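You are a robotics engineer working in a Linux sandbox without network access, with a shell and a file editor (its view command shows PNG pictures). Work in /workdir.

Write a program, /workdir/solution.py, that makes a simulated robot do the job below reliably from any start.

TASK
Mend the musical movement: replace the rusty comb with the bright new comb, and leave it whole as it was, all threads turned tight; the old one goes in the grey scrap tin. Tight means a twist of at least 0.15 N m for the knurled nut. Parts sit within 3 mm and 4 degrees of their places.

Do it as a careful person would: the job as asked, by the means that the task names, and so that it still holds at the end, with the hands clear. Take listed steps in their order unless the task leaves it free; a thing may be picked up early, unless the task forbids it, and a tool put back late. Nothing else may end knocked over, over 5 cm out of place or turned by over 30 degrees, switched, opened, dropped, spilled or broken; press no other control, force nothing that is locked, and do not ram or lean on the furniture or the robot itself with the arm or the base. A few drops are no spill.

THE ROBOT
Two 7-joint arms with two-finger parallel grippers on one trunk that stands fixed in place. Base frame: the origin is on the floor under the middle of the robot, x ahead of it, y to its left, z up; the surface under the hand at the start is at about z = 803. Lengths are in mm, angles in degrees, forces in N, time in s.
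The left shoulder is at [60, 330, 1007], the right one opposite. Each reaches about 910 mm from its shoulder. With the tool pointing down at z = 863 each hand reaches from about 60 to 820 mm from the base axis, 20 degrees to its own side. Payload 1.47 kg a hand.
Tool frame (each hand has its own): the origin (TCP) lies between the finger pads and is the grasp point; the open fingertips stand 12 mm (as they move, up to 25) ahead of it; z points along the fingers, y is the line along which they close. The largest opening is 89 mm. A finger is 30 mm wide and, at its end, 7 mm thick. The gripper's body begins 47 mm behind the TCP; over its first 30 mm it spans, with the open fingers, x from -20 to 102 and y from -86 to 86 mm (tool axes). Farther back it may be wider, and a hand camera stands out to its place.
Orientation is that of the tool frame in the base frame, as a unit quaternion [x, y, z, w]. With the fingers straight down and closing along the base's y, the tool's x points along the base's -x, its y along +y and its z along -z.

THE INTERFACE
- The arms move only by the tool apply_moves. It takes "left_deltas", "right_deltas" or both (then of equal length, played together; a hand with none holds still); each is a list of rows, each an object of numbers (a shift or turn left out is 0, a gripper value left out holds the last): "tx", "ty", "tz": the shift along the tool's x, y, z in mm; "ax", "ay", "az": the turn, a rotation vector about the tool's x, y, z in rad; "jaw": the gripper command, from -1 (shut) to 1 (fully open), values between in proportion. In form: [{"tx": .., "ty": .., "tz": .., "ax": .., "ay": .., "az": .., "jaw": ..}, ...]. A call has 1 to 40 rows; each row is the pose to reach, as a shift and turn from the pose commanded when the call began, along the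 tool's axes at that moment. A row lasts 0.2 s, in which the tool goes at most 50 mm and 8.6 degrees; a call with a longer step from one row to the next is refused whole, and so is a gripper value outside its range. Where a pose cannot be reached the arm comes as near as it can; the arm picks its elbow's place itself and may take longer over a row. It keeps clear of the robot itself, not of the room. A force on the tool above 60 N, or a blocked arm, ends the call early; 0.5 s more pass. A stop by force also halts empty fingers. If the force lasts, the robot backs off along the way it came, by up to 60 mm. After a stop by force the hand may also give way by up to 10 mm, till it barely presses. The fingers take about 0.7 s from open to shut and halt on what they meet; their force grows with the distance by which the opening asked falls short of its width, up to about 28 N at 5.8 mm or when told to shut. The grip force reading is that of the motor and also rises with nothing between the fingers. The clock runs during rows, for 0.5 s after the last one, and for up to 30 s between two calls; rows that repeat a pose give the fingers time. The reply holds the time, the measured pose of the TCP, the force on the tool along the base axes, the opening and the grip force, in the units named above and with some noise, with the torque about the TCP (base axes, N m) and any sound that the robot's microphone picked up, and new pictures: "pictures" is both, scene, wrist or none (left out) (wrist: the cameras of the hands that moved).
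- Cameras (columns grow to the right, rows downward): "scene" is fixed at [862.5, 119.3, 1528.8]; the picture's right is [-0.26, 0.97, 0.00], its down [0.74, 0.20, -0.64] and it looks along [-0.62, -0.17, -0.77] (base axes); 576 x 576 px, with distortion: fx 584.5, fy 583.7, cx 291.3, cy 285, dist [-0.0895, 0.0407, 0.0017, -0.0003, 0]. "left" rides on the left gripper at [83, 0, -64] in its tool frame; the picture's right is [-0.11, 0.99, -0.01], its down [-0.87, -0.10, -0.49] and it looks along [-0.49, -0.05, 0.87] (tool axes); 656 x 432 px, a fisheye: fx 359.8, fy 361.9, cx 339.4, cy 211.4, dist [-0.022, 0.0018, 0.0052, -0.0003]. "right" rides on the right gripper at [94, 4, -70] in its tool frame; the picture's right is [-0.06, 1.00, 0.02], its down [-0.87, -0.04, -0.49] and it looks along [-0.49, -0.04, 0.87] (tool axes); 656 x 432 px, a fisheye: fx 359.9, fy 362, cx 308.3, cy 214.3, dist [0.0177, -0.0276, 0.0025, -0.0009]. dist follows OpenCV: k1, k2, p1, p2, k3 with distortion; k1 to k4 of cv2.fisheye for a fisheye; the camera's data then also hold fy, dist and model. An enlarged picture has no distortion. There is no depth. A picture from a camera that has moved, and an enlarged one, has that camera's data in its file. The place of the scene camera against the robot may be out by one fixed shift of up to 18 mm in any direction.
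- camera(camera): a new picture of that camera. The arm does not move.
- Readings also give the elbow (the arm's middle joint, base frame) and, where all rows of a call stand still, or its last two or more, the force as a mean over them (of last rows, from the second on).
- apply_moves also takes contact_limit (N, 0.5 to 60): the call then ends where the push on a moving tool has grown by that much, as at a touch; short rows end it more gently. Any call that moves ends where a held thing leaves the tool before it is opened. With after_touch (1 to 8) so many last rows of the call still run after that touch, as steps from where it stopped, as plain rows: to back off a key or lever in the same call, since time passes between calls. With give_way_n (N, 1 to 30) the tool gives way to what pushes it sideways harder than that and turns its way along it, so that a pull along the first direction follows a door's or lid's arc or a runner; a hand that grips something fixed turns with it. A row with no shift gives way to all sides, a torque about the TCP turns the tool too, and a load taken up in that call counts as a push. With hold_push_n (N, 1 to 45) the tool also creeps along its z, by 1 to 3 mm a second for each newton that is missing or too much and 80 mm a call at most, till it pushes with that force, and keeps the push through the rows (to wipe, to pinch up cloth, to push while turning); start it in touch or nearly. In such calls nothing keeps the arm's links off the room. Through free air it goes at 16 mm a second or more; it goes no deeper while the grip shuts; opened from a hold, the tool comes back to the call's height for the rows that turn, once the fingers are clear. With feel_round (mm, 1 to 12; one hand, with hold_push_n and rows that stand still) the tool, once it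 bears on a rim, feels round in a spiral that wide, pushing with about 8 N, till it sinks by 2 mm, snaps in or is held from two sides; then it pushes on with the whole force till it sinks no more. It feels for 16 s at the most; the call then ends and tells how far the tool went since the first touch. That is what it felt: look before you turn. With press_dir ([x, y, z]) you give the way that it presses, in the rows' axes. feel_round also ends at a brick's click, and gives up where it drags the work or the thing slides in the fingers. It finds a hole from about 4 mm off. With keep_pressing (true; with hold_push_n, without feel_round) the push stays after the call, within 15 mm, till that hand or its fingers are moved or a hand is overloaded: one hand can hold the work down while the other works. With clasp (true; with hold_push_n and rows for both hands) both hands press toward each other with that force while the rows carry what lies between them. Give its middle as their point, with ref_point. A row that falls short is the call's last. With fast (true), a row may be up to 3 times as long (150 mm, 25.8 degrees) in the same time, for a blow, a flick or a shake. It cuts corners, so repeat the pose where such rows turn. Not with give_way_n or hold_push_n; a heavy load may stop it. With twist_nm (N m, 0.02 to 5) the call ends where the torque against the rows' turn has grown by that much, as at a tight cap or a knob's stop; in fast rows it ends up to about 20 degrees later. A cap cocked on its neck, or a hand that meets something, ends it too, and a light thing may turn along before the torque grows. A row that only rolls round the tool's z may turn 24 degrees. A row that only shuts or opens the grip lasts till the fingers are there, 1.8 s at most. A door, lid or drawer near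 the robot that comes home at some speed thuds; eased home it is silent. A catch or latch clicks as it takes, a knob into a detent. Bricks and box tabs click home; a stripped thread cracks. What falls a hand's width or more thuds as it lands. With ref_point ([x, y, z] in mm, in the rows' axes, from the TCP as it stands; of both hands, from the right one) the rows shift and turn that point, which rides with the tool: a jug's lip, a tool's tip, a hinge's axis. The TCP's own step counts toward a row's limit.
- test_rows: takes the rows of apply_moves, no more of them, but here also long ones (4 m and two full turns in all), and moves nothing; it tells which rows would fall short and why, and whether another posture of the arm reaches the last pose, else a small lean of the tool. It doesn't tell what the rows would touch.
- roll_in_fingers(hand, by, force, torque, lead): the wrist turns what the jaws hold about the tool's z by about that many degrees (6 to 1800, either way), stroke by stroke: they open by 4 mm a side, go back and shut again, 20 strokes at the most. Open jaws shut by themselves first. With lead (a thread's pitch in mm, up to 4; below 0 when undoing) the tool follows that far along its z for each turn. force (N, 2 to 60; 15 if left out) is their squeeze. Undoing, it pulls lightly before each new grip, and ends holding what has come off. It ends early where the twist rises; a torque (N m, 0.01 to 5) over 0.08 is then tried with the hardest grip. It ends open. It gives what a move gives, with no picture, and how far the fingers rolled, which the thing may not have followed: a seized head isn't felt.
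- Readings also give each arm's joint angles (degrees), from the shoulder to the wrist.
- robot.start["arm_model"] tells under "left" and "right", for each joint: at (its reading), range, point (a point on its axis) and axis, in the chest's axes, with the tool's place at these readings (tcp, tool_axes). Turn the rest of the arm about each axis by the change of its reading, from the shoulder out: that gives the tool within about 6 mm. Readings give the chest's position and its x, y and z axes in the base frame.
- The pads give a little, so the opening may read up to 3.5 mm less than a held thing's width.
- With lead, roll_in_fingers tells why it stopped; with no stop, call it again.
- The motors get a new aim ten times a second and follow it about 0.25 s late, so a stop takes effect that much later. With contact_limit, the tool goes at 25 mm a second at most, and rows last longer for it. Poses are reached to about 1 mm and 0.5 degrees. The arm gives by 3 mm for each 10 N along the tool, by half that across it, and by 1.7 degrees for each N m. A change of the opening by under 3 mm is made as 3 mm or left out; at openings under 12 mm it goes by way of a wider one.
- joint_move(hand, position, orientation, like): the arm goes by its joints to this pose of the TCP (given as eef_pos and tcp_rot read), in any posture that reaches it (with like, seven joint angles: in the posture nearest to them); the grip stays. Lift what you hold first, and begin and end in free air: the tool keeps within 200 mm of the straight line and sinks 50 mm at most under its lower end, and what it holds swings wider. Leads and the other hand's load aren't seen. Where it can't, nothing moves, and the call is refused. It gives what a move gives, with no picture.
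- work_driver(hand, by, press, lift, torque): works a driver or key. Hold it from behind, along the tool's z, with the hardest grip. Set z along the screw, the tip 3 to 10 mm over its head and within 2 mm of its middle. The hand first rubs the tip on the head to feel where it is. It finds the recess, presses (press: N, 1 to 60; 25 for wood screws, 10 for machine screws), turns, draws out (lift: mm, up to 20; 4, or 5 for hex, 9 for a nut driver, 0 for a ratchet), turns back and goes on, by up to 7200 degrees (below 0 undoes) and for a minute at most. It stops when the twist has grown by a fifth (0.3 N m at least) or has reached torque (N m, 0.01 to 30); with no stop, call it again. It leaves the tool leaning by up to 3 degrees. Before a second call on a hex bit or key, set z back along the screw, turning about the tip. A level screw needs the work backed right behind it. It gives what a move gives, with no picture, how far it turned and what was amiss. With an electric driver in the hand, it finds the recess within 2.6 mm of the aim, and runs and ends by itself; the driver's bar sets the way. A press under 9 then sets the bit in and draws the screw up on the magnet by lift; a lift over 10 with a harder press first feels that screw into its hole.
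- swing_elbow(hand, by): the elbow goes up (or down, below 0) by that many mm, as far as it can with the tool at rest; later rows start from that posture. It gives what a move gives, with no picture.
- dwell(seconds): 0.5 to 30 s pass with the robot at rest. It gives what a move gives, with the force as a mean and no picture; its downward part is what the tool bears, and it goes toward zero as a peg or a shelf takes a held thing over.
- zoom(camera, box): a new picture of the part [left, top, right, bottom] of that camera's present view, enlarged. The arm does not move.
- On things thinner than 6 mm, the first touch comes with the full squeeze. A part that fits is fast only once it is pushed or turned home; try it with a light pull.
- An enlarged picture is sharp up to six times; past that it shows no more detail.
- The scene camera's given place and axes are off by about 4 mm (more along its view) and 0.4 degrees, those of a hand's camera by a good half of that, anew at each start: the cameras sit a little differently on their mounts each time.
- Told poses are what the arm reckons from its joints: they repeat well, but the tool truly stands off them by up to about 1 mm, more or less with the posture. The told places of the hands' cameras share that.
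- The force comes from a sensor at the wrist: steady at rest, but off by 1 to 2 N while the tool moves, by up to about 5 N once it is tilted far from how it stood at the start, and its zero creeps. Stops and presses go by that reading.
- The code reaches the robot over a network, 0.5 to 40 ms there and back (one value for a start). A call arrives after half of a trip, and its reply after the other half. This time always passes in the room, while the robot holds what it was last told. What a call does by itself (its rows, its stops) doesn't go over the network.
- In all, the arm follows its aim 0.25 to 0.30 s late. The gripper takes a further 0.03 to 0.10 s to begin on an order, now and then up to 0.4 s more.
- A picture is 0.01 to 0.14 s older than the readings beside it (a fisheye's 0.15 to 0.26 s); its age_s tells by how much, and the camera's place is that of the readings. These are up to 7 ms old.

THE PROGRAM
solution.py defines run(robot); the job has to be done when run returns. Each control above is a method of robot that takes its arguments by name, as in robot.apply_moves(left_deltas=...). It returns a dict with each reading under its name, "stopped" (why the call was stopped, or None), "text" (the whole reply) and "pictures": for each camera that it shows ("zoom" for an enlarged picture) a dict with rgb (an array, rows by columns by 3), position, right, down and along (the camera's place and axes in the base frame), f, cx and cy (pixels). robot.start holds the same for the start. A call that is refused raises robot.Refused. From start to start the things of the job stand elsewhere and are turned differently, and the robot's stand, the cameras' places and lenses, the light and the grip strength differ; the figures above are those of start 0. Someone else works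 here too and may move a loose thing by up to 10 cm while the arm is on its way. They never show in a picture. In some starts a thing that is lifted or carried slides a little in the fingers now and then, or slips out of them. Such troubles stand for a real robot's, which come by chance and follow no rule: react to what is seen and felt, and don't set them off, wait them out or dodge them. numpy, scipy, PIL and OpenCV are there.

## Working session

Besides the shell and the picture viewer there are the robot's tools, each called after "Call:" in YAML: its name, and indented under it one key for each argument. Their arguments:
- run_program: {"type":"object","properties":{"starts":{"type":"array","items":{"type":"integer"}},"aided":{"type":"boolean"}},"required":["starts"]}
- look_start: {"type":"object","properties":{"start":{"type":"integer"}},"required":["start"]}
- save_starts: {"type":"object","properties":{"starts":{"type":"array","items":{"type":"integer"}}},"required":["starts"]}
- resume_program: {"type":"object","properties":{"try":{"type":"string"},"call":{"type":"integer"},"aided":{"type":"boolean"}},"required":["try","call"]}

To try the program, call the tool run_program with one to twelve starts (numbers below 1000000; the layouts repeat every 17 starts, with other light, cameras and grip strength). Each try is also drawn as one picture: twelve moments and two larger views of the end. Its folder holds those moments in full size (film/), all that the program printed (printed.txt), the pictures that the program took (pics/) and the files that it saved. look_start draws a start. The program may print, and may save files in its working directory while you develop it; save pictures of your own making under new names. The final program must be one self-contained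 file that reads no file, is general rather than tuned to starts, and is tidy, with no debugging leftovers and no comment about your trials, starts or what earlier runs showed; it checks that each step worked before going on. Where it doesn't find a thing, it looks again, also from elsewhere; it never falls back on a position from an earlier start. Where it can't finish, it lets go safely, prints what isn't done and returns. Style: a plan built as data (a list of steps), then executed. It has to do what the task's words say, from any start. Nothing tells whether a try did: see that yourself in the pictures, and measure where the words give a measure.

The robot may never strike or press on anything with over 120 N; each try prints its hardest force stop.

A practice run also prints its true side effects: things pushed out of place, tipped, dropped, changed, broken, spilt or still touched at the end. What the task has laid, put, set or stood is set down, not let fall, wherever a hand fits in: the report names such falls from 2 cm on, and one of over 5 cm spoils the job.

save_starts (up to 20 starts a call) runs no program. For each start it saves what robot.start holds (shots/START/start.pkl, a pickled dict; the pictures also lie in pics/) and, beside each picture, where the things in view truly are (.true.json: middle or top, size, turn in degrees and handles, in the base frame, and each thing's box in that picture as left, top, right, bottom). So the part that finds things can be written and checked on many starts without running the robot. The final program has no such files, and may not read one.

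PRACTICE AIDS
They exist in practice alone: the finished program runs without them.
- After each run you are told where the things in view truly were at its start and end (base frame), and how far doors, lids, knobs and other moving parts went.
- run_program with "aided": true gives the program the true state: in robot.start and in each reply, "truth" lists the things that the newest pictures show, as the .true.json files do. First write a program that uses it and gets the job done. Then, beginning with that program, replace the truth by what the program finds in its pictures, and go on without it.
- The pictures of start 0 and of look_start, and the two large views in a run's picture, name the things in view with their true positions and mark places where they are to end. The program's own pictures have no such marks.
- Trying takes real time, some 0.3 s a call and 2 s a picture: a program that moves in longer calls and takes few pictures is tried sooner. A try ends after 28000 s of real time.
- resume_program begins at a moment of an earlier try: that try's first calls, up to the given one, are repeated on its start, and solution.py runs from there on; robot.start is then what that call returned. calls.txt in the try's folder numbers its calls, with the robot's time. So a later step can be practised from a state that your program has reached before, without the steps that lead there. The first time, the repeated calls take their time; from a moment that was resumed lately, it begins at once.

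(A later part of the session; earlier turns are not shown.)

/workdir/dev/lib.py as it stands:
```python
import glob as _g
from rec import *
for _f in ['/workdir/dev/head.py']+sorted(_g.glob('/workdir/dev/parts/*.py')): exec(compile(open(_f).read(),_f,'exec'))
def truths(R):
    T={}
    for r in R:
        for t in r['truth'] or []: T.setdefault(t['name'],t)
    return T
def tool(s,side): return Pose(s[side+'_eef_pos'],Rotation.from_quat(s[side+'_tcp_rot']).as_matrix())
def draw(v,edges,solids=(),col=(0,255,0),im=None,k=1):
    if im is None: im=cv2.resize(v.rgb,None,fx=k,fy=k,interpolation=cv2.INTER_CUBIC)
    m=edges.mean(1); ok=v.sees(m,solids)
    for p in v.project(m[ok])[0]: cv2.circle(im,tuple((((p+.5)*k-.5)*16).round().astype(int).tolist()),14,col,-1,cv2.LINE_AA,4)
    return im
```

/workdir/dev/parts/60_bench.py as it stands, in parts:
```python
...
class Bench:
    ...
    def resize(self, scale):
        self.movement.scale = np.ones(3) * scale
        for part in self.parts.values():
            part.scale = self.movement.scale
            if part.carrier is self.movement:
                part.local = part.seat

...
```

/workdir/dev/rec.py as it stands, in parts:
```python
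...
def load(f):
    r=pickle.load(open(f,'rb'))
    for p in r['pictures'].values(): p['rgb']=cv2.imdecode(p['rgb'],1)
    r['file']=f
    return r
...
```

```bash
cd /workdir; sed -n 455,481p runs/044_start225/calls.txt | tr '\n' ';'; echo; python3 - <<'E'
import json,glob,cv2,numpy as np
fs=sorted(glob.glob('runs/044_start225/pics/*_zoom.png'))[-8:]
ims=[]
for f in fs:
    j=json.load(open(f[:-4]+'.json')); print(f[-12:],np.round(j['position']),np.round(j['along'],2))
    ims.append(cv2.resize(cv2.imread(f),(320,320)))
cv2.imwrite('dev/v.png',np.vstack([np.hstack(ims[:4]),np.hstack(ims[4:])]))
E
grep -n "" runs/045_start225/log.txt | tail -32 | cut -c1-200; tail -45 runs/045_start225/moves.txt | cut -c1-220
```

```text
455 888.0 s apply_moves;456 889.0 s apply_moves;457 889.9 s apply_moves;458 890.8 s apply_moves;459 891.9 s apply_moves;460 892.7 s apply_moves;461 893.4 s apply_moves;462 894.1 s apply_moves;463 894.9 s apply_moves;464 895.6 s apply_moves;465 896.3 s apply_moves;466 897.1 s apply_moves;467 897.8 s apply_moves;468 898.5 s apply_moves;469 899.3 s apply_moves;470 900.0 s apply_moves;471 901.1 s apply_moves;472 902.5 s apply_moves;473 904.4 s apply_moves;474 904.4 s zoom;475 907.3 s apply_moves;476 913.2 s apply_moves;477 913.3 s zoom;478 914.8 s apply_moves;479 918.0 s apply_moves;480 918.9 s apply_moves;481 918.9 s zoom;
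452_zoom.png [ 498. -126.  981.] [ 0.38 -0.28 -0.88]
524_zoom.png [528. -98. 975.] [ 0.22 -0.42 -0.88]
527_zoom.png [ 907. -229. 1024.] [ 0.55 -0.11 -0.83]
531_zoom.png [ 907. -229.  998.] [ 0.55 -0.11 -0.83]
534_zoom.png [ 548. -200. 1083.] [ 0.53 -0.23 -0.82]
535_zoom.png [ 548. -200. 1083.] [ 0.53 -0.23 -0.82]
538_zoom.png [ 563. -208. 1096.] [ 0.53 -0.23 -0.82]
540_zoom.png [ 413. -208. 1134.] [ 0.52 -0.23 -0.82]
80:296   see second nut True 0.22 0.81 0.81 0.81 (620.8 -202.2 859.9 y152.5 t0.0) hue -1.13 local (-0.0 -0.0 5.1 y0.0 t0.0) ERR 0.0 0.2 -0.1 y-71 T0
81:299   grip second nut right 23.1 w 23.3 roll 132 tilt 0 stretch 515 dz -0.7
82:360   twist 0.1675
83:363   see movement True 0.86 0.86 (585.1 -211.1 794.8 y152.3 t0.0) hue -1.08  ERR 0.8 -0.4 -0.2 y0 T0
84:363   see second nut True 0.90 0.91 0.22 0.25 (621.1 -202.1 855.1 y152.3 t0.0) hue -1.00 local (0.0 0.0 0.2 y0.0 t0.0) ERR 0.8 -0.4 0.1 y87 T0
85:363 STEP put the first nut on its stud t 666.1 real 786 cpu 55
86:366   see first nut True 0.92 0.92 (475.8 -138.6 794.8 y164.4 t0.0) hue -1.01  ERR -0.4 -0.5 -0.2 y145 T0
87:373   grip first nut right 23.7 w 23.3 roll -0 tilt 0 stretch 387 dz -0.2
88:374   see first nut closer 0.84 0.39 0.29 0.26 0.95 (475.7 -138.5 794.8 y164.4 t0.2) hue -0.95 inhand (0.2 0.3 27.9 y-139.7 t0.4) ERR -0.1 0.5 -0.2 y145 T0
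89:377   see first nut True 0.80 0.80 0.80 0.20 0.13 0.44 (571.8 -176.1 877.9 y152.5 t0.1) hue -1.01 inhand (0.2 0.5 27.6 y-139.7 t0.4) ERR 0.8 -0.3 0.9 y146 T0
90:378   see movement True 0.88 0.88 (585.8 -211.6 794.8 y152.2 t0.0) hue -1.23  ERR 0.9 0.2 -0.2 y0 T0
91:386   lower first nut 5.2 (572.3 -177.0 854.9 y152.2 t0.0) 
92:389   see movement True 0.80 0.80 (586.0 -211.2 794.8 y152.2 t0.0) hue -1.20  ERR 0.9 -0.4 -0.2 y0 T0
93:389   see first nut True 0.22 0.86 0.86 0.85 (573.0 -176.5 860.0 y152.2 t0.0) hue -1.07 local (0.0 0.0 5.2 y-0.0 t0.0) ERR 1.1 0.3 0.0 y145 T0
94:389 STEP tighten the first nut t 700.1 real 820 cpu 58
95:392   see movement True 0.85 0.85 (584.7 -211.6 794.8 y152.3 t0.0) hue -1.31  ERR 0.0 0.7 -0.2 y0 T0
96:392   see first nut True 0.20 0.82 0.82 0.82 (571.6 -176.9 860.3 y152.3 t0.0) hue -1.14 local (-0.0 0.0 5.4 y-0.0 t0.0) ERR 0.4 0.1 0.3 y145 T0
97:395   grip first nut right 23.1 w 23.3 roll 132 tilt 0 stretch 476 dz -0.1
98:455   twist 0.22000000000000003
99:458   see movement True 0.90 0.90 (584.9 -211.4 794.8 y152.5 t0.0) hue -1.19  ERR 0.5 -0.2 -0.2 y-1 T0
100:458   see first nut True 0.84 0.84 0.29 0.25 (571.8 -176.8 855.0 y152.5 t0.0) hue -1.00 local (0.0 0.0 0.2 y-0.0 t0.0) ERR 0.3 0.0 0.0 y-48 T0
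101:458 STEP put the cover back t 830.5 real 989 cpu 61
102:461   see cover True 0.76 0.76 (918.5 -258.3 794.8 y116.1 t0.0) hue -1.26  ERR -0.6 -0.2 -0.2 y0 T0
103:465   grip cover right 18.9 w 19.3 roll 11 tilt 42 stretch 637 dz -0.8
104:466   see cover closer 0.74 (918.9 -258.7 795.5 y115.9 t0.5) hue -1.36 inhand (-58.2 0.3 73.4 y-96.8 t42.5) ERR -0.0 0.3 0.5 y-0 T0
105:469   see cover True 0.73 0.70 0.74 0.63 0.59 0.47 (585.1 -213.6 879.0 y152.5 t0.4) hue -1.38 inhand (-59.5 0.5 73.9 y-97.0 t42.4) ERR 1.0 -0.6 1.0 y-0 T1
106:470   see movement True 0.89 0.89 (584.9 -211.5 794.8 y152.6 t0.0) hue -1.15  ERR 0.3 0.3 -0.2 y-0 T0
107:476   lower cover -0.2 (584.9 -211.5 817.4 y152.6 t0.0) 
108:479   see movement True 0.80 0.80 (584.9 -211.4 794.8 y152.5 t0.0) hue -1.19  ERR 0.4 0.4 -0.2 y-0 T0
109:479   see cover True 0.76 (584.0 -211.0 817.4 y153.0 t0.0) hue -1.23 local (1.0 0.1 0.0 y0.4 t0.0) ERR 0.0 -0.0 0.4 y-0 T0
110:479 STEP take the hands away t 867.9 real 1025 cpu 65
111:481 END t 874.1 real 1028 cpu 65
433 right t 797.2 real 940 rows 3 {} p [571.9, -176.8, 884.7] F [-0.2, 0.0, 1.6] M [-0.07, 0.06, 0.01] open 23.1 J [10.5, 17.1, 6.7, 109.4, -2.3, 53.5, -131.1]  
434 right t 802.3 real 951 rows 23 {'twist_nm': 0.07} p [572.2, -177.0, 884.0] F [0.5, 0.7, 2.0] M [-0.08, -0.02, 0.01] open 22.8 J [41.2, 18.9, -26.9, 109.3, 10.4, 53.9, 124.6]  
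435 right t 803.3 real 952 rows 1 {} p [571.9, -177.0, 882.9] F [0.3, 0.7, -0.8] M [-0.09, 0.02, -0.02] open 32.1 J [41.2, 19.0, -26.9, 109.4, 10.5, 53.8, 124.6]  
436 right t 806.4 real 954 rows 13 {} p [571.9, -176.6, 883.3] F [-0.1, 0.6, -0.6] M [-0.07, -0.04, 0.0] open 32.1 J [9.4, 17.2, 7.9, 109.5, -2.7, 53.2, -130.6]  
437 right t 807.3 real 955 rows 1 {} p [571.9, -176.7, 883.4] F [-0.4, 0.1, -0.3] M [-0.06, -0.06, 0.01] open 23.1 J [9.4, 17.2, 7.8, 109.5, -2.7, 53.2, -130.6]  
438 right t 808.5 real 957 rows 3 {} p [572.0, -176.7, 883.4] F [-0.1, -0.1, -0.4] M [-0.05, -0.02, 0.01] open 23.1 J [9.4, 17.2, 7.8, 109.5, -2.7, 53.2, -130.6]  
439 right t 812.7 real 963 rows 23 {'twist_nm': 0.07} p [572.3, -177.0, 882.8] F [0.9, 0.8, 0.6] M [-0.1, -0.09, -0.05] open 22.8 J [32.8, 18.0, -17.7, 109.4, 6.7, 53.5, 60.3] stopped in row 19 (right hand): the torque g
440 right t 813.6 real 964 rows 1 {} p [572.2, -177.0, 882.6] F [-0.1, 0.6, -0.4] M [-0.07, -0.03, 0.01] open 32.1 J [32.8, 18.0, -17.7, 109.4, 6.7, 53.5, 60.3]  
441 right t 816.2 real 966 rows 10 {} p [571.2, -176.9, 883.1] F [0.4, 0.5, -0.7] M [-0.07, 0.04, -0.01] open 32.1 J [7.5, 17.2, 9.9, 109.7, -3.5, 53.1, -130.0]  
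442 right t 817.3 real 967 rows 1 {} p [571.3, -176.5, 883.1] F [2.4, 2.2, -0.6] M [0.02, 0.0, -0.03] open 23.7 J [7.5, 17.2, 9.9, 109.7, -3.4, 53.1, -130.0]  
443 right t 818.5 real 969 rows 3 {} p [571.3, -176.5, 883.1] F [-4.0, -0.3, 8.7] M [-0.18, 0.15, 0.02] open 23.7 J [7.5, 17.2, 9.9, 109.7, -3.5, 53.0, -129.9]  
444 right t 819.2 real 970 rows 1 {} p [571.7, -176.6, 882.9] F [-3.6, -0.3, 7.8] M [-0.08, 0.1, 0.13] open 23.7 J [7.8, 17.3, 9.6, 109.5, -3.5, 53.3, -127.7]  
445 right t 819.9 real 971 rows 1 {} p [572.1, -176.7, 883.0] F [-3.4, 0.0, 7.8] M [-0.15, 0.15, 0.11] open 23.7 J [8.1, 17.4, 9.3, 109.5, -3.6, 53.2, -125.3]  
446 right t 820.6 real 972 rows 1 {} p [572.3, -176.8, 882.8] F [-1.2, 0.0, 7.4] M [-0.11, 0.12, 0.12] open 23.7 J [8.4, 17.5, 9.0, 109.3, -3.5, 53.4, -122.9]  
447 right t 821.4 real 974 rows 1 {} p [572.3, -176.9, 882.6] F [-1.6, 0.1, 6.5] M [-0.12, -0.03, 0.08] open 23.1 J [8.7, 17.3, 8.7, 109.7, -3.5, 52.9, -120.2]  
448 right t 822.1 real 975 rows 1 {} p [572.5, -177.3, 882.4] F [-0.1, 0.3, 5.1] M [-0.11, 0.08, 0.06] open 23.1 J [9.0, 17.4, 8.4, 109.4, -3.3, 53.2, -117.7]  
449 right t 822.8 real 976 rows 1 {} p [572.6, -177.4, 882.3] F [-0.6, -0.1, 6.0] M [-0.05, 0.08, 0.15] open 22.8 J [9.2, 17.5, 8.1, 109.4, -3.2, 53.2, -115.5]  
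450 right t 823.6 real 977 rows 1 {} p [572.5, -177.4, 882.1] F [-0.2, -0.9, 5.2] M [-0.11, 0.11, 0.17] open 22.8 J [9.5, 17.4, 7.8, 109.5, -3.2, 53.0, -113.1]  
451 right t 824.3 real 978 rows 1 {} p [572.6, -177.5, 882.1] F [-1.1, -0.9, 6.2] M [-0.13, 0.1, 0.19] open 22.8 J [9.8, 17.5, 7.5, 109.3, -3.1, 53.3, -110.7]  
452 right t 825.0 real 980 rows 1 {} p [572.5, -177.4, 882.0] F [-0.3, -0.8, 5.6] M [-0.15, 0.08, 0.21] open 22.8 J [10.1, 17.3, 7.2, 109.6, -3.1, 53.0, -108.0]  
453 right t 825.8 real 981 rows 1 {} p [572.4, -177.5, 881.9] F [-0.7, -0.7, 5.8] M [-0.14, 0.15, 0.15] open 22.8 J [10.3, 17.3, 6.9, 109.6, -2.7, 53.0, -105.8]  
454 right t 826.5 real 983 rows 1 {} p [572.5, -177.5, 881.9] F [-0.9, -1.7, 6.3] M [-0.08, 0.1, 0.29] open 23.1 J [10.5, 17.5, 6.6, 109.4, -2.6, 53.2, -103.5]  
455 right t 827.6 real 985 rows 3 {} p [572.5, -177.5, 881.9] F [5.5, -0.1, -0.7] M [0.01, -0.09, 0.1] open 23.1 J [10.6, 17.4, 6.6, 109.3, -2.6, 53.3, -103.2]  
456 right t 828.6 real 985 rows 1 {} p [571.3, -176.5, 882.7] F [0.4, 0.3, -1.0] M [-0.03, 0.04, 0.0] open 33.9 J [10.6, 17.3, 6.7, 109.4, -2.6, 53.4, -103.1]  
457 right t 830.5 real 987 rows 7 {} p [571.1, -176.5, 905.0] F [0.2, 0.6, -0.7] M [-0.08, 0.02, 0.0] open 33.9 J [10.5, 15.6, 6.8, 107.9, -2.3, 56.6, -103.3]  
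# put the cover back
459 right t 833.4 real 990 rows 1 {} p [571.1, -176.5, 905.1] F [-0.1, 0.9, -0.8] M [-0.12, -0.03, 0.0] open 38.1 J [10.5, 15.5, 6.8, 107.9, -2.3, 56.6, -103.3]  
460 right t 838.3 real 993 rows 22 {} p [913.1, -257.6, 913.5] F [-0.1, 0.1, -0.3] M [0.03, -0.07, -0.03] open 38.1 J [5.8, 65.3, -5.5, 42.5, 23.5, 32.4, -26.4]  
462 right t 839.9 real 996 rows 3 {} p [913.1, -257.6, 913.5] F [-0.1, 0.4, -0.7] M [0.01, -0.1, -0.05] open 38.1 J [5.8, 65.3, -5.5, 42.5, 23.5, 32.4, -26.4]  
463 right t 840.9 real 996 rows 2 {} p [913.4, -260.3, 913.7] F [0.0, 0.6, -0.5] M [-0.01, -0.07, -0.07] open 38.1 J [5.6, 65.3, -5.3, 42.6, 23.5, 32.5, -26.7]  
464 right t 843.8 real 998 rows 12 {'contact_limit': 4} p [913.2, -260.3, 889.2] F [0.2, 0.3, -0.4] M [0.02, -0.05, -0.03] open 38.1 J [5.4, 67.0, -4.5, 43.4, 23.9, 30.0, -27.8]  
465 right t 844.9 real 999 rows 1 {} p [913.2, -260.2, 889.0] F [-0.2, 0.5, -0.3] M [0.02, -0.07, -0.03] open 18.9 J [5.4, 67.0, -4.4, 43.5, 23.9, 29.9, -27.8]  
467 right t 846.0 real 1001 rows 2 {'contact_limit': 7} p [913.3, -260.4, 894.1] F [0.2, 0.6, -1.9] M [-0.01, -0.08, -0.05] open 18.9 J [5.5, 66.6, -4.6, 43.3, 23.7, 30.5, -27.5]  
468 right t 851.4 real 1005 rows 24 {} p [580.4, -218.2, 973.7] F [0.7, 0.3, -1.8] M [0.05, 0.01, 0.03] open 18.9 J [-11.9, -2.3, 15.8, 129.2, 58.7, 37.5, -92.8]  
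471 right t 853.9 real 1011 rows 3 {} p [580.3, -218.2, 973.6] F [0.9, 0.3, -1.7] M [0.03, 0.04, 0.04] open 18.9 J [-11.9, -2.3, 15.8, 129.2, 58.7, 37.5, -92.8]  
472 right t 854.8 real 1011 rows 2 {} p [581.3, -215.6, 974.3] F [0.4, 0.2, -1.5] M [0.03, 0.0, 0.01] open 18.9 J [-11.7, -2.1, 16.0, 129.0, 58.6, 37.2, -92.4]  
473 right t 855.7 real 1012 rows 2 {} p [581.2, -215.8, 974.2] F [0.7, 0.4, -1.6] M [0.02, 0.02, 0.02] open 18.9 J [-11.7, -2.1, 16.0, 129.0, 58.6, 37.2, -92.4]  
474 right t 856.7 real 1013 rows 2 {} p [580.4, -216.0, 973.9] F [0.4, 0.4, -1.7] M [0.02, -0.03, 0.0] open 18.9 J [-11.7, -2.3, 16.0, 129.2, 58.8, 37.2, -92.5]  
475 right t 864.0 real 1019 rows 34 {'contact_limit': 3} p [580.9, -215.7, 912.1] F [0.5, 0.9, -0.7] M [0.02, 0.09, -0.03] open 18.9 J [-10.7, 4.6, 16.6, 130.9, 67.4, 31.3, -103.4] stopped in row 34 (right hand): the for
476 right t 865.0 real 1020 rows 2 {} p [581.1, -215.7, 911.9] F [0.8, 0.9, 1.8] M [0.0, 0.17, -0.05] open 18.9 J [-10.7, 4.7, 16.6, 130.8, 67.2, 31.3, -103.2]  
477 right t 865.9 real 1021 rows 1 {} p [580.9, -216.1, 910.4] F [0.3, 0.3, -0.7] M [0.05, -0.05, 0.0] open 38.1 J [-10.8, 5.0, 16.5, 130.7, 67.1, 31.6, -103.7]  
478 right t 867.9 real 1022 rows 7 {} p [580.5, -215.6, 936.5] F [0.4, 0.5, -0.7] M [0.04, -0.03, -0.01] open 38.1 J [-10.9, 1.8, 16.0, 130.3, 63.2, 34.0, -98.8]  
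# take the hands away
480 right t 871.0 real 1027 rows 4 {} p [580.4, -216.8, 993.2] F [0.3, 0.8, -0.6] M [0.0, -0.05, -0.04] open 38.1 J [-11.6, -3.7, 14.9, 127.7, 55.8, 40.0, -89.4]  
481 right t 874.1 real 1028 rows 13 {} p [300.6, -421.8, 1153.4] F [0.3, 0.5, -1.1] M [-0.05, 0.02, -0.02] open 38.1 J [-24.0, -38.9, 1.7, 119.5, 1.3, 99.6, -102.1]  
```

View /workdir/dev/v.png

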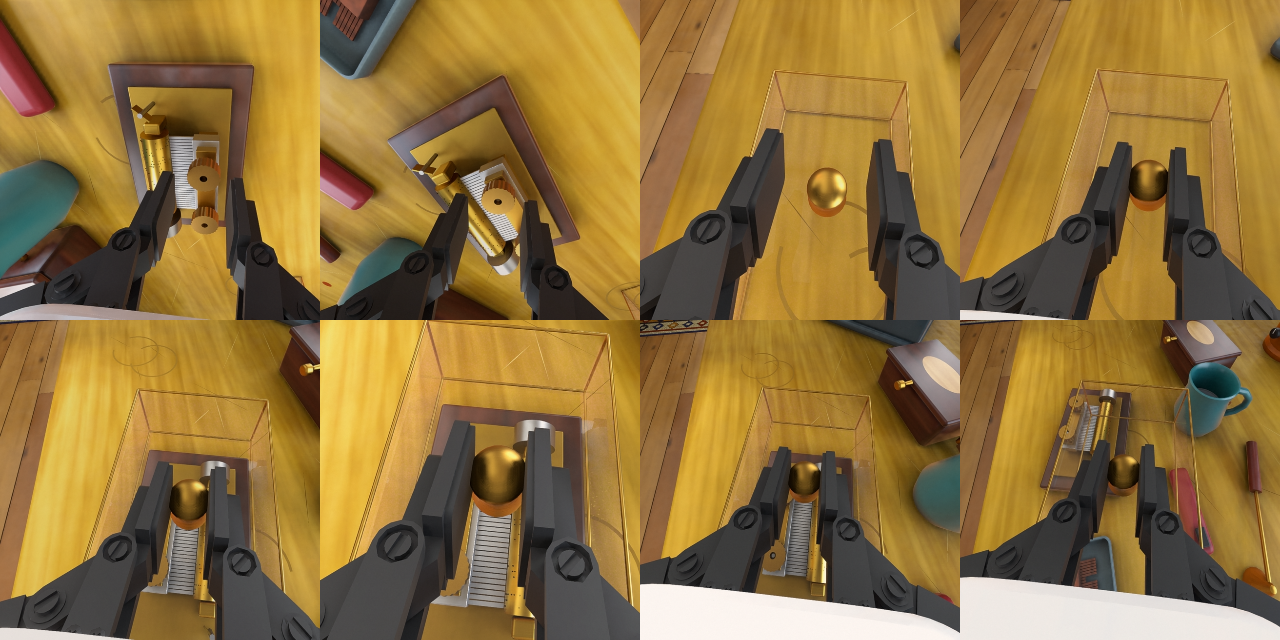

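```bash
cd /workdir/dev; cat st.py; cat parts/30_camera*; cat parts/40_things*; sed -n '/def come_to_rest/,/def spots_in_tin/p' parts/60_bench*
```

```text
from lib import *
import json
np.set_printoptions(suppress=True,linewidth=200,precision=2)
class Rb: start=pickle.load(open('/workdir/shots/0/start.pkl','rb'))
def state(run,n):
    """mender and view as they were at picture n"""
    r=load(f'/workdir/runs/{run}/rec/{n:03d}.pkl'); m=Mender(Rb); b=m.bench; s=r['state']
    for a in m.arms: a.note(r['last']); a.aim=a.pose
    arm=[a for a in m.arms if a.side==s['side']][0]; arm.lens_error=s['lens_error']
    by={t.name:t for t in (b.movement,b.tin,*b.parts.values())}; by.update({a.side:a for a in m.arms})
    for k,(p,R,sc,c) in s['things'].items():
        t=by[k]; t.local=Pose(p,R); t.scale=sc; t.carrier=by.get(c)
        if c in('left','right'): t.carrier.held=t
    t=Table.__new__(Table); t.z=s['z']
    if t.z:
        t.points=grid(*[t.CORNER[k]+t.CELL*np.arange(t.CELLS[k]) for k in (0,1)],[t.z]).reshape(*t.CELLS,3)
        for k,v in pickle.load(open(f'/workdir/runs/{run}/table.pkl','rb')).items(): setattr(t,k,v if k=='bare' else v.astype(float))
        if not hasattr(t,'firm'): t.firm=np.where(t.bare,t.inland,0)
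        b.table=t
    v=arm.view_of(list(r['pictures'].values())[0]); v.truth=r['truth']
    return m,arm,v
def overlay(m,v,names=None,k=1):
    im=None
    for t in m.bench.things:
        if names is None or t.name in names: im=draw(v,t.pose(t.edges),im=im,k=k)
    return im
def save(ims,cols=3,h=480):
    ims=[cv2.resize(i,(int(i.shape[1]*h/i.shape[0]),h),interpolation=cv2.INTER_AREA) for i in ims]
    rows=[np.hstack(ims[i:i+cols]) for i in range(0,len(ims),cols)]; W=max(r.shape[1] for r in rows)
    cv2.imwrite('/workdir/dev/v.png',np.vstack([np.pad(r,((0,0),(0,W-r.shape[1]),(0,0))) for r in rows])[...,::-1])
def tr(v,name): return [(t['centre'],t['yaw'],t['tilt']) for t in v.truth or [] if name in t['name'] and 'centre' in t]


# ----------------------------------------------------------------- pictures

class View:
    """A picture with the place and the lens of its camera."""

    def __init__(self, picture, shift=(0, 0, 0), hand=()):
        self.picture, self.rgb, self.hand = picture, picture["rgb"], list(hand)
        axes = np.transpose([picture[k] for k in ("right", "down", "along")])
        self.pose = Pose(np.add(picture["position"], shift), Rotation.from_matrix(axes).as_matrix())
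        self.size = np.array(self.rgb.shape[1::-1])
        self.shade = cv2.GaussianBlur(self.rgb.astype(np.float32), (0, 0), 0.8) / float(np.median(self.rgb) + 5)

    def project(self, points):
        """The pixels of these points, and which of them lie in the picture."""
        lens = self.picture
        local = self.pose.inverse()(points)
        flat = local[..., :2] / np.maximum(local[..., 2:], 1e-3)
        r = np.linalg.norm(flat, axis=-1, keepdims=True) + 1e-9
        inside, k = local[..., 2] > 5, lens.get("dist")
        if lens.get("model") == "fisheye":
            t = np.arctan(r)
            flat = flat * t / r * np.polyval([*k[3::-1], 1], t * t)
            inside &= t[..., 0] < 1.0
        elif k is not None:
            x, y, s = flat[..., :1], flat[..., 1:], r * r
            skew = np.concatenate([2 * k[2] * x * y + k[3] * (s + 2 * x * x),
                                   2 * k[3] * x * y + k[2] * (s + 2 * y * y)], -1)
            flat = flat * np.polyval([k[4], k[1], k[0], 1], s) + skew
            inside &= r[..., 0] < 1.0
        pixels = flat * [lens["f"], lens.get("fy", lens["f"])] + [lens["cx"], lens["cy"]]
        return np.clip(pixels, -1e4, 1e4), inside & np.all((pixels >= 2) & (pixels <= self.size - 3), -1)

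    def sees(self, points, solids=()):
        """Which points lie in the picture, hidden neither by the hand nor by these boxes."""
        return self.project(points)[1] & in_sight(self.pose.p, points, [*self.hand, *solids])

    def pixel_size(self, point):
        return np.linalg.norm(point - self.pose.p) / self.picture["f"]

    def colours(self, points, blur=0.0):
        """The colours at a table of points, as shares of the picture's brightness."""
        image = cv2.GaussianBlur(self.shade, (0, 0), blur) if blur > 0.5 else self.shade
        pixels = self.project(points)[0].astype(np.float32)
        return cv2.remap(image, pixels, None, cv2.INTER_LINEAR, borderMode=cv2.BORDER_REPLICATE)

    def plainness(self, points):
        """For each point, how even the picture is around it, from 0 to 1."""
        around = points[:, None] + grid([-0.6, 0.6], [-0.6, 0.6], [0]) @ self.pose.R.T
        colours = np.log(self.colours(around, 0.5 / self.pixel_size(points[0])) + 0.25)
        return 1 / (1 + colours.var(1).sum(-1) / 0.048 ** 2)

    def edges_near(self, edges, reach):
        """For each piece of edge: the spot of the picture's edge beside it, its normal and its clearness."""
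        ends = self.project(edges)[0]
        normal = unit(ends[:, 1] - ends[:, 0])[:, ::-1] * [1, -1]
        steps = np.arange(-np.ceil(reach) - 1.5, np.ceil(reach) + 1.6, 0.5)
        profile = 0
        for share in (-0.7, 0, 0.7):
            middle = ends.mean(1) + share * (ends[:, 1] - ends[:, 0])
            probes = (middle[:, None] + steps[:, None] * normal[:, None]).astype(np.float32)
            profile = profile + cv2.remap(self.shade, probes, None, cv2.INTER_CUBIC,
                                          borderMode=cv2.BORDER_REPLICATE) / 3
        slope = np.linalg.norm((profile[:, 2:] - profile[:, :-2]) / (profile.mean(1, keepdims=True) + 0.25), axis=-1)
        before, here, after, steps = slope[:, :-2], slope[:, 1:-1], slope[:, 2:], steps[2:-2]
        peaks = here * ((here >= before) & (here > after))
        best = np.arange(len(edges)), np.argmax(np.sqrt(peaks) * np.exp(-0.5 * (steps / reach) ** 2), 1)
        fine = 0.25 * (after[best] - before[best]) / np.maximum(2 * here[best] - before[best] - after[best], 1e-6)
        spots = ends.mean(1) + (steps[best[1]] + np.clip(fine, -0.5, 0.5))[:, None] * normal
        return spots, normal, peaks[best] ** 2 / (peaks[best] ** 2 + 0.05 ** 2)


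def fit_edges(sights, spread, reaches, solids=lambda values: (), strict=False):
    """Finds the values with which a model's edges lie on those of the pictures.

    sights(values) lists views with their edges, solids(values) what may hide them; spread tells
    how far from zero each value may well be. Gives the values and the share of edges that fit;
    if strict, the edges that run across count as much in it as those that run along.
    """
    spread = np.array(spread, float)
    values = np.zeros(len(spread))
    for reach in reaches:
        targets = []
        for index, (view, edges) in enumerate(sights(values * spread)):
            seen = view.sees(edges.mean(1), solids(values * spread))
            if seen.sum() >= 0.2 * len(edges):
                size = view.pixel_size(edges.mean((0, 1)))
                targets.append((index, seen, max(0.7, 0.25 / size),
                                *view.edges_near(edges[seen], max(reach / size, 2 * reach, 1.5))))
        if not targets:
            return values * spread, 0.0

        def misses(trial):
            now = sights(trial * spread)
            return np.concatenate([np.sum((now[i][0].project(now[i][1][seen].mean(1))[0] - spots) * normal, 1) / slack
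                                   for i, seen, slack, spots, normal, _ in targets])

        clear, miss = np.concatenate([t[-1] for t in targets]), misses(values)
        slopes = np.transpose([(misses(values + 0.02 * d) - miss) / 0.02 for d in np.eye(len(values))])
        change = np.zeros(len(values))
        for width in (6, 3, 2, 1, 1):
            weighted = slopes.T * clear / (1 + ((miss + slopes @ change) / (1.5 * width)) ** 2) ** 2
            change = -np.linalg.solve(weighted @ slopes + 4 * np.eye(len(values)), weighted @ miss + 4 * values)
        values = values + change
    normals = np.concatenate([t[-2] for t in targets])
    rarity = np.sum(normals @ np.linalg.pinv(normals.T @ normals) * normals, 1)
    return values * spread, np.average(clear * np.exp(-0.25 * misses(values) ** 2), weights=rarity if strict else None)


def match_edges(view, edges, guess, radius, yaws, cell, count=1):
    """The best shifts and turns, in the plane of the guess, for edges that lie in level layers."""
    steps = int(radius / cell) + 1
    margin = int(np.linalg.norm(edges[..., :2], axis=-1).max() / cell) + 2
    axis = np.arange(-steps - margin, steps + margin + 1) * cell
    heights, layer_of = np.unique(edges[:, 0, 2].round(2), return_inverse=True)
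    ways, layers = np.arange(16) * 2 * np.pi / 16, []
    for z in heights:
        points = guess(grid(axis, axis, [z])).reshape(len(axis), len(axis), 3)
        flat = np.log(view.colours(points, 0.5 * cell / view.pixel_size(guess.p)) + 0.25)
        gx, gy = (cv2.Sobel(flat, -1, *order) / 8 for order in ((0, 1), (1, 0)))
        weight = (view.sees(points) / ((gx * gx + gy * gy).sum(-1) + 0.06 ** 2)).astype(np.float32)
        c, s = (cv2.GaussianBlur(g.sum(-1) * weight, (0, 0), 0.7) for g in (gy * gy - gx * gx, -2 * gx * gy))
        layers.append([c * float(np.cos(way)) + s * float(np.sin(way)) for way in ways])
    side = 2 * steps + 1
    best, best_yaw = np.full((side, side), -np.inf), np.zeros((side, side))
    for yaw in yaws:
        turned = edges @ turn("z", yaw).T
        cells = np.round(turned.mean(1)[:, :2] / cell).astype(int) + margin
        bins = np.round(heading((turned[:, 1] - turned[:, 0]).T) / 180 * len(ways)).astype(int) % len(ways)
        total = np.zeros((side, side), np.float32)
        for (i, j), layer, way in zip(cells, layer_of, bins):
            total += layers[layer][way][i:i + side, j:j + side]
        best_yaw[total > best] = yaw
        best = np.maximum(best, total)
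    tops = sorted(np.argwhere(best == ndimage.maximum_filter(best, 5)).tolist(), key=lambda ij: -best[tuple(ij)])
    return [(best[i, j] / len(edges), guess @ level([(i - steps) * cell, (j - steps) * cell, 0], best_yaw[i, j]))
            for i, j in tops[:count]]


def edge_space(views, points, cell, directions):
    """For each direction: how clearly the views show an edge that runs that way through each point."""
    middle, ways, answers = points.mean(0), np.arange(12) * np.pi / 6, []
    for view in views:
        shrink = min(1.0, 5 * view.pixel_size(middle) / cell)
        image = cv2.resize(np.log(view.shade + 0.25), None, fx=shrink, fy=shrink, interpolation=cv2.INTER_AREA)
        gx, gy = (cv2.Sobel(image, -1, *order) / 8 for order in ((1, 0), (0, 1)))
        c, s, size = (cv2.GaussianBlur(g.sum(-1), (0, 0), 1.0)
                      for g in (gy * gy - gx * gx, -2 * gx * gy, gx * gx + gy * gy))
        u, v = np.clip((view.project(points)[0] + 0.5) * shrink, 0, np.subtract(c.shape[::-1], 1)).astype(int).T
        seen = view.sees(points[::4]).repeat(4)[:len(points)]
        maps = [np.maximum(0, (c * np.cos(way) + s * np.sin(way)) / (size + 0.04 ** 2)) ** 2 for way in ways]
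        maps = [np.where(seen, 100 * cv2.dilate(m, np.ones((7, 7)))[v, u], 20).astype(np.uint8) for m in maps]
        slants = heading((view.project(middle + directions)[0] - view.project(middle)[0]).T)
        answers.append([maps[round(slant / 15) % 12] for slant in slants])
    return [np.mean(layers, 0).astype(np.int16) for layers in zip(*answers)]


def match_in_space(views, templates, middle, radius, height, cell, solids):
    """For each template, a list of edges: its best score and where it has it, in a space that stands on the middle."""
    margin = max(np.linalg.norm(edges, axis=-1).max() for edges in templates[::7]) + 2 * cell
    across = np.arange(-radius - margin / 2, radius + margin / 2, cell)
    points = middle + grid(np.arange(-margin, height + margin, 1.5 * cell), across, across)[:, ::-1]
    directions = unit(np.array([[np.cos(a), np.sin(a), np.tan(b)] for a, b in np.radians(
        np.concatenate([grid(range(0, 180, 15), [0, 25, -25]), grid(range(0, 360, 30), [55]), [[0, 89]]]))]))
    free = (points[:, 2] > middle[2] - cell) & (gap_to(points, solids) > 0.3 * cell)
    space = [layer * free for layer in edge_space(views, points, cell, directions)]
    low, high = np.searchsorted(points[:, 2], [middle[2], middle[2] + height])
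    found = []
    for edges in templates:
        shifts = np.round(edges.mean(1) / [cell, cell, 1.5 * cell]).astype(int) @ len(across) ** np.arange(3)
        total = np.zeros(high - low, np.int16)
        for shift, way in zip(shifts, np.abs((edges[:, 1] - edges[:, 0]) @ directions.T).argmax(1)):
            total += space[way][low + shift:high + shift]
        found.append((total.max() / len(edges) / 100, points[low + total.argmax()]))
    return found


# ------------------------------------------------------------------- things
# Each shape has its origin in its underside and its length along x. The parts of the
# movement share one scale, which is measured at the start.

STUD_X, STUD_Y, STUD_TOP, AXLE = 26.65, -23.8, 68.0, (0, 18.9, 42.0)
COMB_SEAT, COMB_HEIGHT, BAR_HEIGHT, NUT_HEIGHT, COVER_SEAT = 39.0, 11.3, 7.6, 13.3, 21.8
BAR_SEAT, NUT_SEAT = COMB_SEAT + COMB_HEIGHT, COMB_SEAT + COMB_HEIGHT + BAR_HEIGHT
STEEL, BRASS, RUST = (-0.33, 1.0), (-9.0, -0.3), (-2.0, -0.1)     # ranges of log(blue / red)


@dataclass(eq=False)
class Shape:
    edges: np.ndarray       # what it is recognised by while it lies upright
    boxes: list             # the room that it takes
    faces: list             # its plain faces, each a normal and some points
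    hue: tuple              # what the uppermost of them looks like
    period: float           # it looks the same when turned by this much
    grip: tuple = ()        # height of the fingertips, width between the pads, opening to come with
    low_edges: tuple = ()   # further edges, which help once it has tumbled
    tumbles: tuple = ()     # pitches and rolls at which it may come to lie
    holds: tuple = ()       # other ways to grip it: a middle, and the span from pad to pad
    twins: str = ""         # it looks the same after half a turn about each of these axes
    clear: bool = False     # whether the first box can be seen through


def holes(z, radius):
    return np.concatenate([circle(x, 0, z, radius, 14) for x in (-STUD_X, STUD_X)])


def sides(limits):
    """The plain parts of the six sides of a block with holes for the studs."""
    faces = []
    for axis, end in grid(range(3), [0, 1]).astype(int):
        patch = limits + [[2], [-2]]
        patch[:, axis] = limits[end, axis]
        points = lattice(patch, 4)
        faces.append(((2 * end - 1) * np.eye(3)[axis], points[abs(abs(points[:, 0]) - STUD_X) > 5]))
    return faces


def rings(*heights_and_radii):
    return np.concatenate([circle(0, 0, z, radius, 16)[:, 0] for z, radius in heights_and_radii])


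def knurl(z, radius):
    return circle(0, 0, z, radius, 24)[:, :1] + np.outer([-0.25, 0.25], UP)


def drum(x0, x1, radius):
    """Boxes that make up something round on the cylinder's axle."""
    return [box(x0, x1, -y, y, -z, z) + AXLE for y, z in radius * np.array([[1, 0.4], [0.75, 0.75], [0.4, 1]])]


def holds_along(y, z, span):
    return [((x, y, z), span) for x in (0, -16, 16, -32, 32)]


def holds_around(z, width):
    return [((0, 0, z), turn("z", yaw) @ [width, 0, 0]) for yaw in range(0, 180, 15)]


def comb_shape(hue):
    def teeth(z):
        return [segment([-39, 30.5, z], [39, 30.5, z]), *(segment([x, 16, z], [x, 29, z], 2) for x in (-40.5, 40.5))]

    def back(z):
        return [rectangle(-41.65, 41.65, -10.35, 10.35, z, 3, 1), holes(z, 3.0)]

    boxes = [box(-41.7, 41.7, -10.35, 10.35, 0, COMB_HEIGHT), box(-40.5, 40.5, 10, 30.5, 1.6, 3.5)]
    return Shape(np.concatenate(back(COMB_HEIGHT) + teeth(3.5)), boxes, sides(boxes[0]), hue, 360, (4.2, 20.7, 32),
                 (*back(0), *teeth(1.6), uprights(41.65, 10.35, COMB_HEIGHT)),
                 (*grid(range(-27, 28, 9), range(0, 360, 18)), (-90, 0), (90, 0)),
                 (*holds_along(0, 7.5, (0, 20.7, 0)), *holds_along(10, 2.5, (0, 40.9, 0)), ((0, 0, 5.6), (83.3, 0, 0)),
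                  *holds_along(-4, 5.65, (0, 0, COMB_HEIGHT)), *holds_along(24, 2.55, (0, 0, 1.9))))


NUT = Shape(np.concatenate([circle(0, 0, NUT_HEIGHT, 11.2, 36), circle(0, 0, NUT_HEIGHT, 2.63, 18)]),
            [box(-10, 10, -10, 10, 4.3, NUT_HEIGHT), box(-5.5, 5.5, -5.5, 5.5, 0, 4.3)],
            [(UP, rings((NUT_HEIGHT, 5.5), (NUT_HEIGHT, 8.5))), (-UP, rings((4.3, 8.8), (0, 4.5)))], BRASS, 0,
            (3.0, 22.5, 34), (circle(0, 0, 4.3, 11.2, 36), circle(0, 0, 0, 6.3, 24), circle(0, 0, 0, 2.63, 31),
                              circle(0, 0, NUT_HEIGHT, 2.63, 13), knurl(8.8, 11.2)),
            grid([0], range(0, 181, 15)),
            (*holds_around(8.8, 22.5), *holds_around(3.7, 12.6)[::2], ((0, 0, 6.65), (0, 0, NUT_HEIGHT))))
BAR = Shape(np.concatenate([rectangle(-37.9, 37.9, -7.6, 7.6, BAR_HEIGHT, 3, 1), holes(BAR_HEIGHT, 3.0)]),
            [box(-38, 38, -7.6, 7.6, 0, BAR_HEIGHT)], sides(box(-38, 38, -7.6, 7.6, 0, BAR_HEIGHT)), BRASS, 180,
            (0.8, 15.2, 27),
            (rectangle(-37.9, 37.9, -7.6, 7.6, 0, 3, 1), holes(0, 3.0), uprights(37.9, 7.6, BAR_HEIGHT)),
            (*grid(range(-45, 46, 9), range(-72, 91, 18)), (90, 0)),
            (*holds_along(0, 4, (0, 15.2, 0)), *holds_along(0, 3.8, (0, 0, BAR_HEIGHT)), ((0, 0, 4), (76, 0, 0))),
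            "xyz")
COVER = Shape(np.concatenate([rectangle(-79.5 - w, 79.5 + w, -46.5 - w, 46.5 + w, z, 10, 4)
                              for w in (-0.7, 0.7) for z in (1.7, 60.0)] + [circle(0, 0, 75.0, 9.9, 24)]),
              [box(-80, 80, -47, 47, 0, 61), box(-9, 9, -9, 9, 61, 76)],
              [(UP, grid([-4, 4], [-4, 4], [76]))], BRASS, 180, (64.0, 18.6, 38),
              (uprights(80, 47, 60, 10), circle(0, 0, 75.0, 9.9, 23)),
              grid(range(-35, 36, 7), range(-110, 111, 10)), holds_around(73, 18.6), "z", True)
MOVEMENT = Shape(np.concatenate([rectangle(-75.8, 75.8, -42.6, 42.6, 25.3, 4, 2),
                                 rectangle(-92.9, 92.9, -58.7, 58.7, 20.0, 8, 5)]),
                 [box(-93, 93, -59, 59, 0, 20), box(-76, 76, -43, 43, 20, 25.3), box(-38, 38, -32, -16, 25, COMB_SEAT),
                  *drum(-43, 43, 11.4), *drum(-68.5, -53, 15.2), box(57, 68, 16, 28, 25, 56),
                  *(box(side * 44, side * 52, 12.5, 25.3, 25, 48) for side in (-1, 1)),
                  *(box(x - 2, x + 2, STUD_Y - 2, STUD_Y + 2, COMB_SEAT, STUD_TOP) for x in (-STUD_X, STUD_X))],
                 [(UP, grid([-66, 66], [-34, -20, -6], [25.3]))], BRASS, 360)
TIN = Shape(np.concatenate([rectangle(-66.7 + w, 66.7 - w, -48.2 + w, 48.2 - w, 21, 6, 9) for w in (0, 2.8)]),
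            [box(-68, 68, -50, 50, 0, 3), *(box(-68, 68, side * 44, side * 50, 0, 21) for side in (-1, 1)),
             *(box(side * 62, side * 68, -50, 50, 0, 21) for side in (-1, 1))],
            [(UP, grid([-52, 0, 52], [-36, 36], [12]))], STEEL, 180)


class Thing:
    """A thing on the table, on its seat in the movement or in a hand."""

    def __init__(self, name, shape, seat=None):
        self.name, self.shape, self.seat_point = name, shape, seat
        self.scale, self.carrier, self.local, self.lost = np.ones(3), None, None, False

    @property
    def pose(self):
        return self.carrier.pose @ self.local if self.carrier else self.local

    @property
    def seat(self):
        return Pose(np.multiply(self.seat_point, self.scale))

    @property
    def edges(self):
        return self.shape.edges * self.scale

    @property
    def all_edges(self):
        return np.concatenate([self.shape.edges, *self.shape.low_edges]) * self.scale

    @property
    def width(self):
        return self.shape.grip[1] * self.scale[1]

    @property
    def limits(self):
        corners = np.concatenate(self.shape.boxes) * self.scale
        return np.array([corners.min(0), corners.max(0)])

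    @property
    def middle(self):
        return self.pose(self.limits.mean(0))

    @property
    def core(self):
        return self.shape.boxes[0].mean(0) * self.scale

    @property
    def finger_room(self):
        span = self.shape.grip[2] / 2 + 12
        return box(-14, 14, -span, span, 0, 10)

    def sits_true(self):
        """Whether a part on the movement is well within the limits for its place."""
        return np.hypot(*(self.local.p - self.seat.p)[:2]) < 2.2 and abs(wrap(2 * self.local.yaw)) < 2 * 2.0

    def twin_nearest(self, pose):
        """Of the poses that look like this one, the one least turned from the last known."""
        centre = Pose(self.limits.mean(0))
        twins = [pose @ centre @ Pose(R=turn(axis, 180)) @ centre.inverse() for axis in self.shape.twins]
        return min([pose, *twins], key=self.pose.angle_to)

    def rest_at(self, pose, carrier=None):
        self.carrier, self.local = carrier, carrier.pose.inverse() @ pose if carrier else pose

    def solids(self, pose=None, opaque=False):
        return [(pose or self.pose, b * self.scale) for b in self.shape.boxes[int(opaque and self.shape.clear):]]

    def corners(self, pose=None):
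        return np.concatenate([frame(grid(*b.T)) for frame, b in self.solids(pose)])

    def surroundings(self, margin):
        return self.pose(grid(*(self.limits + np.outer([-margin, margin], [1, 1, 0])).T))

    def top_face(self, pose):
        """Points on the uppermost face; for a nut on its rim, around its middle."""
        normal, points = max(self.shape.faces, key=lambda face: pose.R[2] @ face[0])
        on_rim = self.shape is NUT and pose.R[2] @ normal < 0.6
        return pose(self.core + grid([-5, 5], [-5, 5], [-2, 2]) if on_rim else points * self.scale)

    def hue(self, view, pose):
        points = self.top_face(pose)
        colours = view.colours(points[None])[0][view.sees(points)] + 0.02
        return np.median(np.log(colours[:, 2] / colours[:, 0])) if len(colours) else np.nan

    def plainness(self, view, pose):
        """How even the picture is at the points of those faces that are turned to the camera."""
        faces = [pose(points * self.scale) for normal, points in self.shape.faces
                 if unit(pose.inverse()(view.pose.p)) @ normal > 0.25]
        return [value for points in faces for value in view.plainness(points)[view.sees(points, self.solids(pose))]]

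    def has_its_hue(self, view, pose):
        low, high = self.shape.hue
        return low < self.hue(view, pose) < high
    def come_to_rest(self, part, pose):
        """Notes where a part has fallen: upright on the table, onto its seat, or anyhow."""
        seat = self.movement.pose @ part.seat
        off, is_nut = seat.inverse() @ pose, part.shape is NUT
        upright = pose.R[2, 2] > 0 and pose.tilt < (15 if is_nut else 6)
        if upright and pose.p[2] < self.table.z + 2.2:
            part.rest_at(level([*pose.p[:2], self.table.z], pose.yaw))
        elif upright and np.hypot(*off.p[:2]) < 2.5 and (off.p[2] < 8 if is_nut else off.p[2] < 3 and abs(off.yaw) < 3):
            part.rest_at(seat.at_height(pose.p[2]) if is_nut else seat, self.movement)
        else:
            part.rest_at(pose)

    def discover(self, views, thing, z):
        """Takes the likeliest pose of a thing in views from high up; tells whether there is one."""
        cell = float(np.clip(thing.limits[1, 0] / 30, 1.2, 2.5))
        found = [c for view in views
                 for c in self.candidates(view, thing, Pose([*view.pose.p[:2], z]), 230, 180, cell, 2)]
        score, pose = max(found, key=first, default=(0, None))
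        if score > 0.25:
            thing.rest_at(pose)
        return score > 0.25

    def triangulate(self, views, thing):
        """Fits a thing in several views; tells the height at which it lies."""
        spread = SEEN_FROM_AFAR if thing is self.tin else (*SEEN_FROM_AFAR[:7], 0)
        thing.rest_at(self.fit(views, thing, thing.pose, spread, (7, 5, 3, 2, 1.5))[1])
        return thing.pose.p[2]

    def measure_movement(self, view):
        """Finds the movement's size and pose, either way round, in a close view; tells whether it is there."""
        movement, fits = self.movement, []
        for way in (0, 180):
            guess, trials = movement.pose @ level([0, 0, 0], way), []
            for scale in np.arange(0.92, 1.11, 0.02):
                self.resize(scale)
                trials += [(*c, scale) for c in self.candidates(view, movement, guess, 20, 8, 1.2, 1)]
            _, guess, scale = max(trials, key=first, default=(0, guess, 1.0))
            self.resize(scale)
            share, pose, growth = self.fit([view], movement, guess, UNMEASURED)
            fits.append((share, pose, scale * growth))
        share, pose, scale = max(fits, key=first)
        self.resize(scale if share > GOOD_FIT else 1.0)
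        if share > GOOD_FIT:
            movement.rest_at(pose)
        return share > GOOD_FIT

    # Goals are lists of an orientation, the points where it may be had, and their costs.

    def free_spots(self, thing):
        """Where a thing can stand on the bare table, with room for the fingers."""
        table = self.table
        kept = [(t.pose, t.finger_room) for t in self.things if t.shape.grip and t is not thing and not t.carrier]
        taken = np.maximum(self.relief(0, thing), table.relief(kept, 0))
        room = ndimage.distance_transform_edt(taken < table.z + 1) * table.CELL
        away = np.linalg.norm(table.points - self.movement.pose([0, STUD_Y, 0]), axis=-1)
        near = ((room > 15) & (table.firm > 15) & (away < 380))[::2, ::2]
        points, away = table.points[::2, ::2][near] * [1, 1, 0] + UP * table.z, away[::2, ::2][near]
        sole = lattice(thing.limits * [1, 1, 0], 13)
        with_fingers = np.concatenate([sole, lattice(thing.finger_room * [1, 1, 0], 13)])
        goals = []
        for yaw in self.movement.pose.yaw + np.arange(0, 360, 12):
            R = turn("z", yaw)
            gap = table.at(room, points[:, None] + with_fingers @ R.T).min(1) - 6 * thing.shape.clear
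            rim = table.at(table.firm, points[:, None] + sole @ R.T).min(1)
            costs = 0.4 * away + 6 * np.maximum(0, 22 - gap) + np.interp(rim, [0, 40, 110], [350, 100, 0])
            good = (gap > 5) & (rim > 10)
            goals.append((R, points[good], costs[good]))
        return goals

    def seats(self, part):
        seat = self.movement.pose @ part.seat
        yaws = range(0, 360, 15) if part.shape is NUT else [0]
        return [(seat.R @ turn("z", yaw), seat.p[None], np.zeros(1)) for yaw in yaws]

    def spots_in_tin(self, comb):
```

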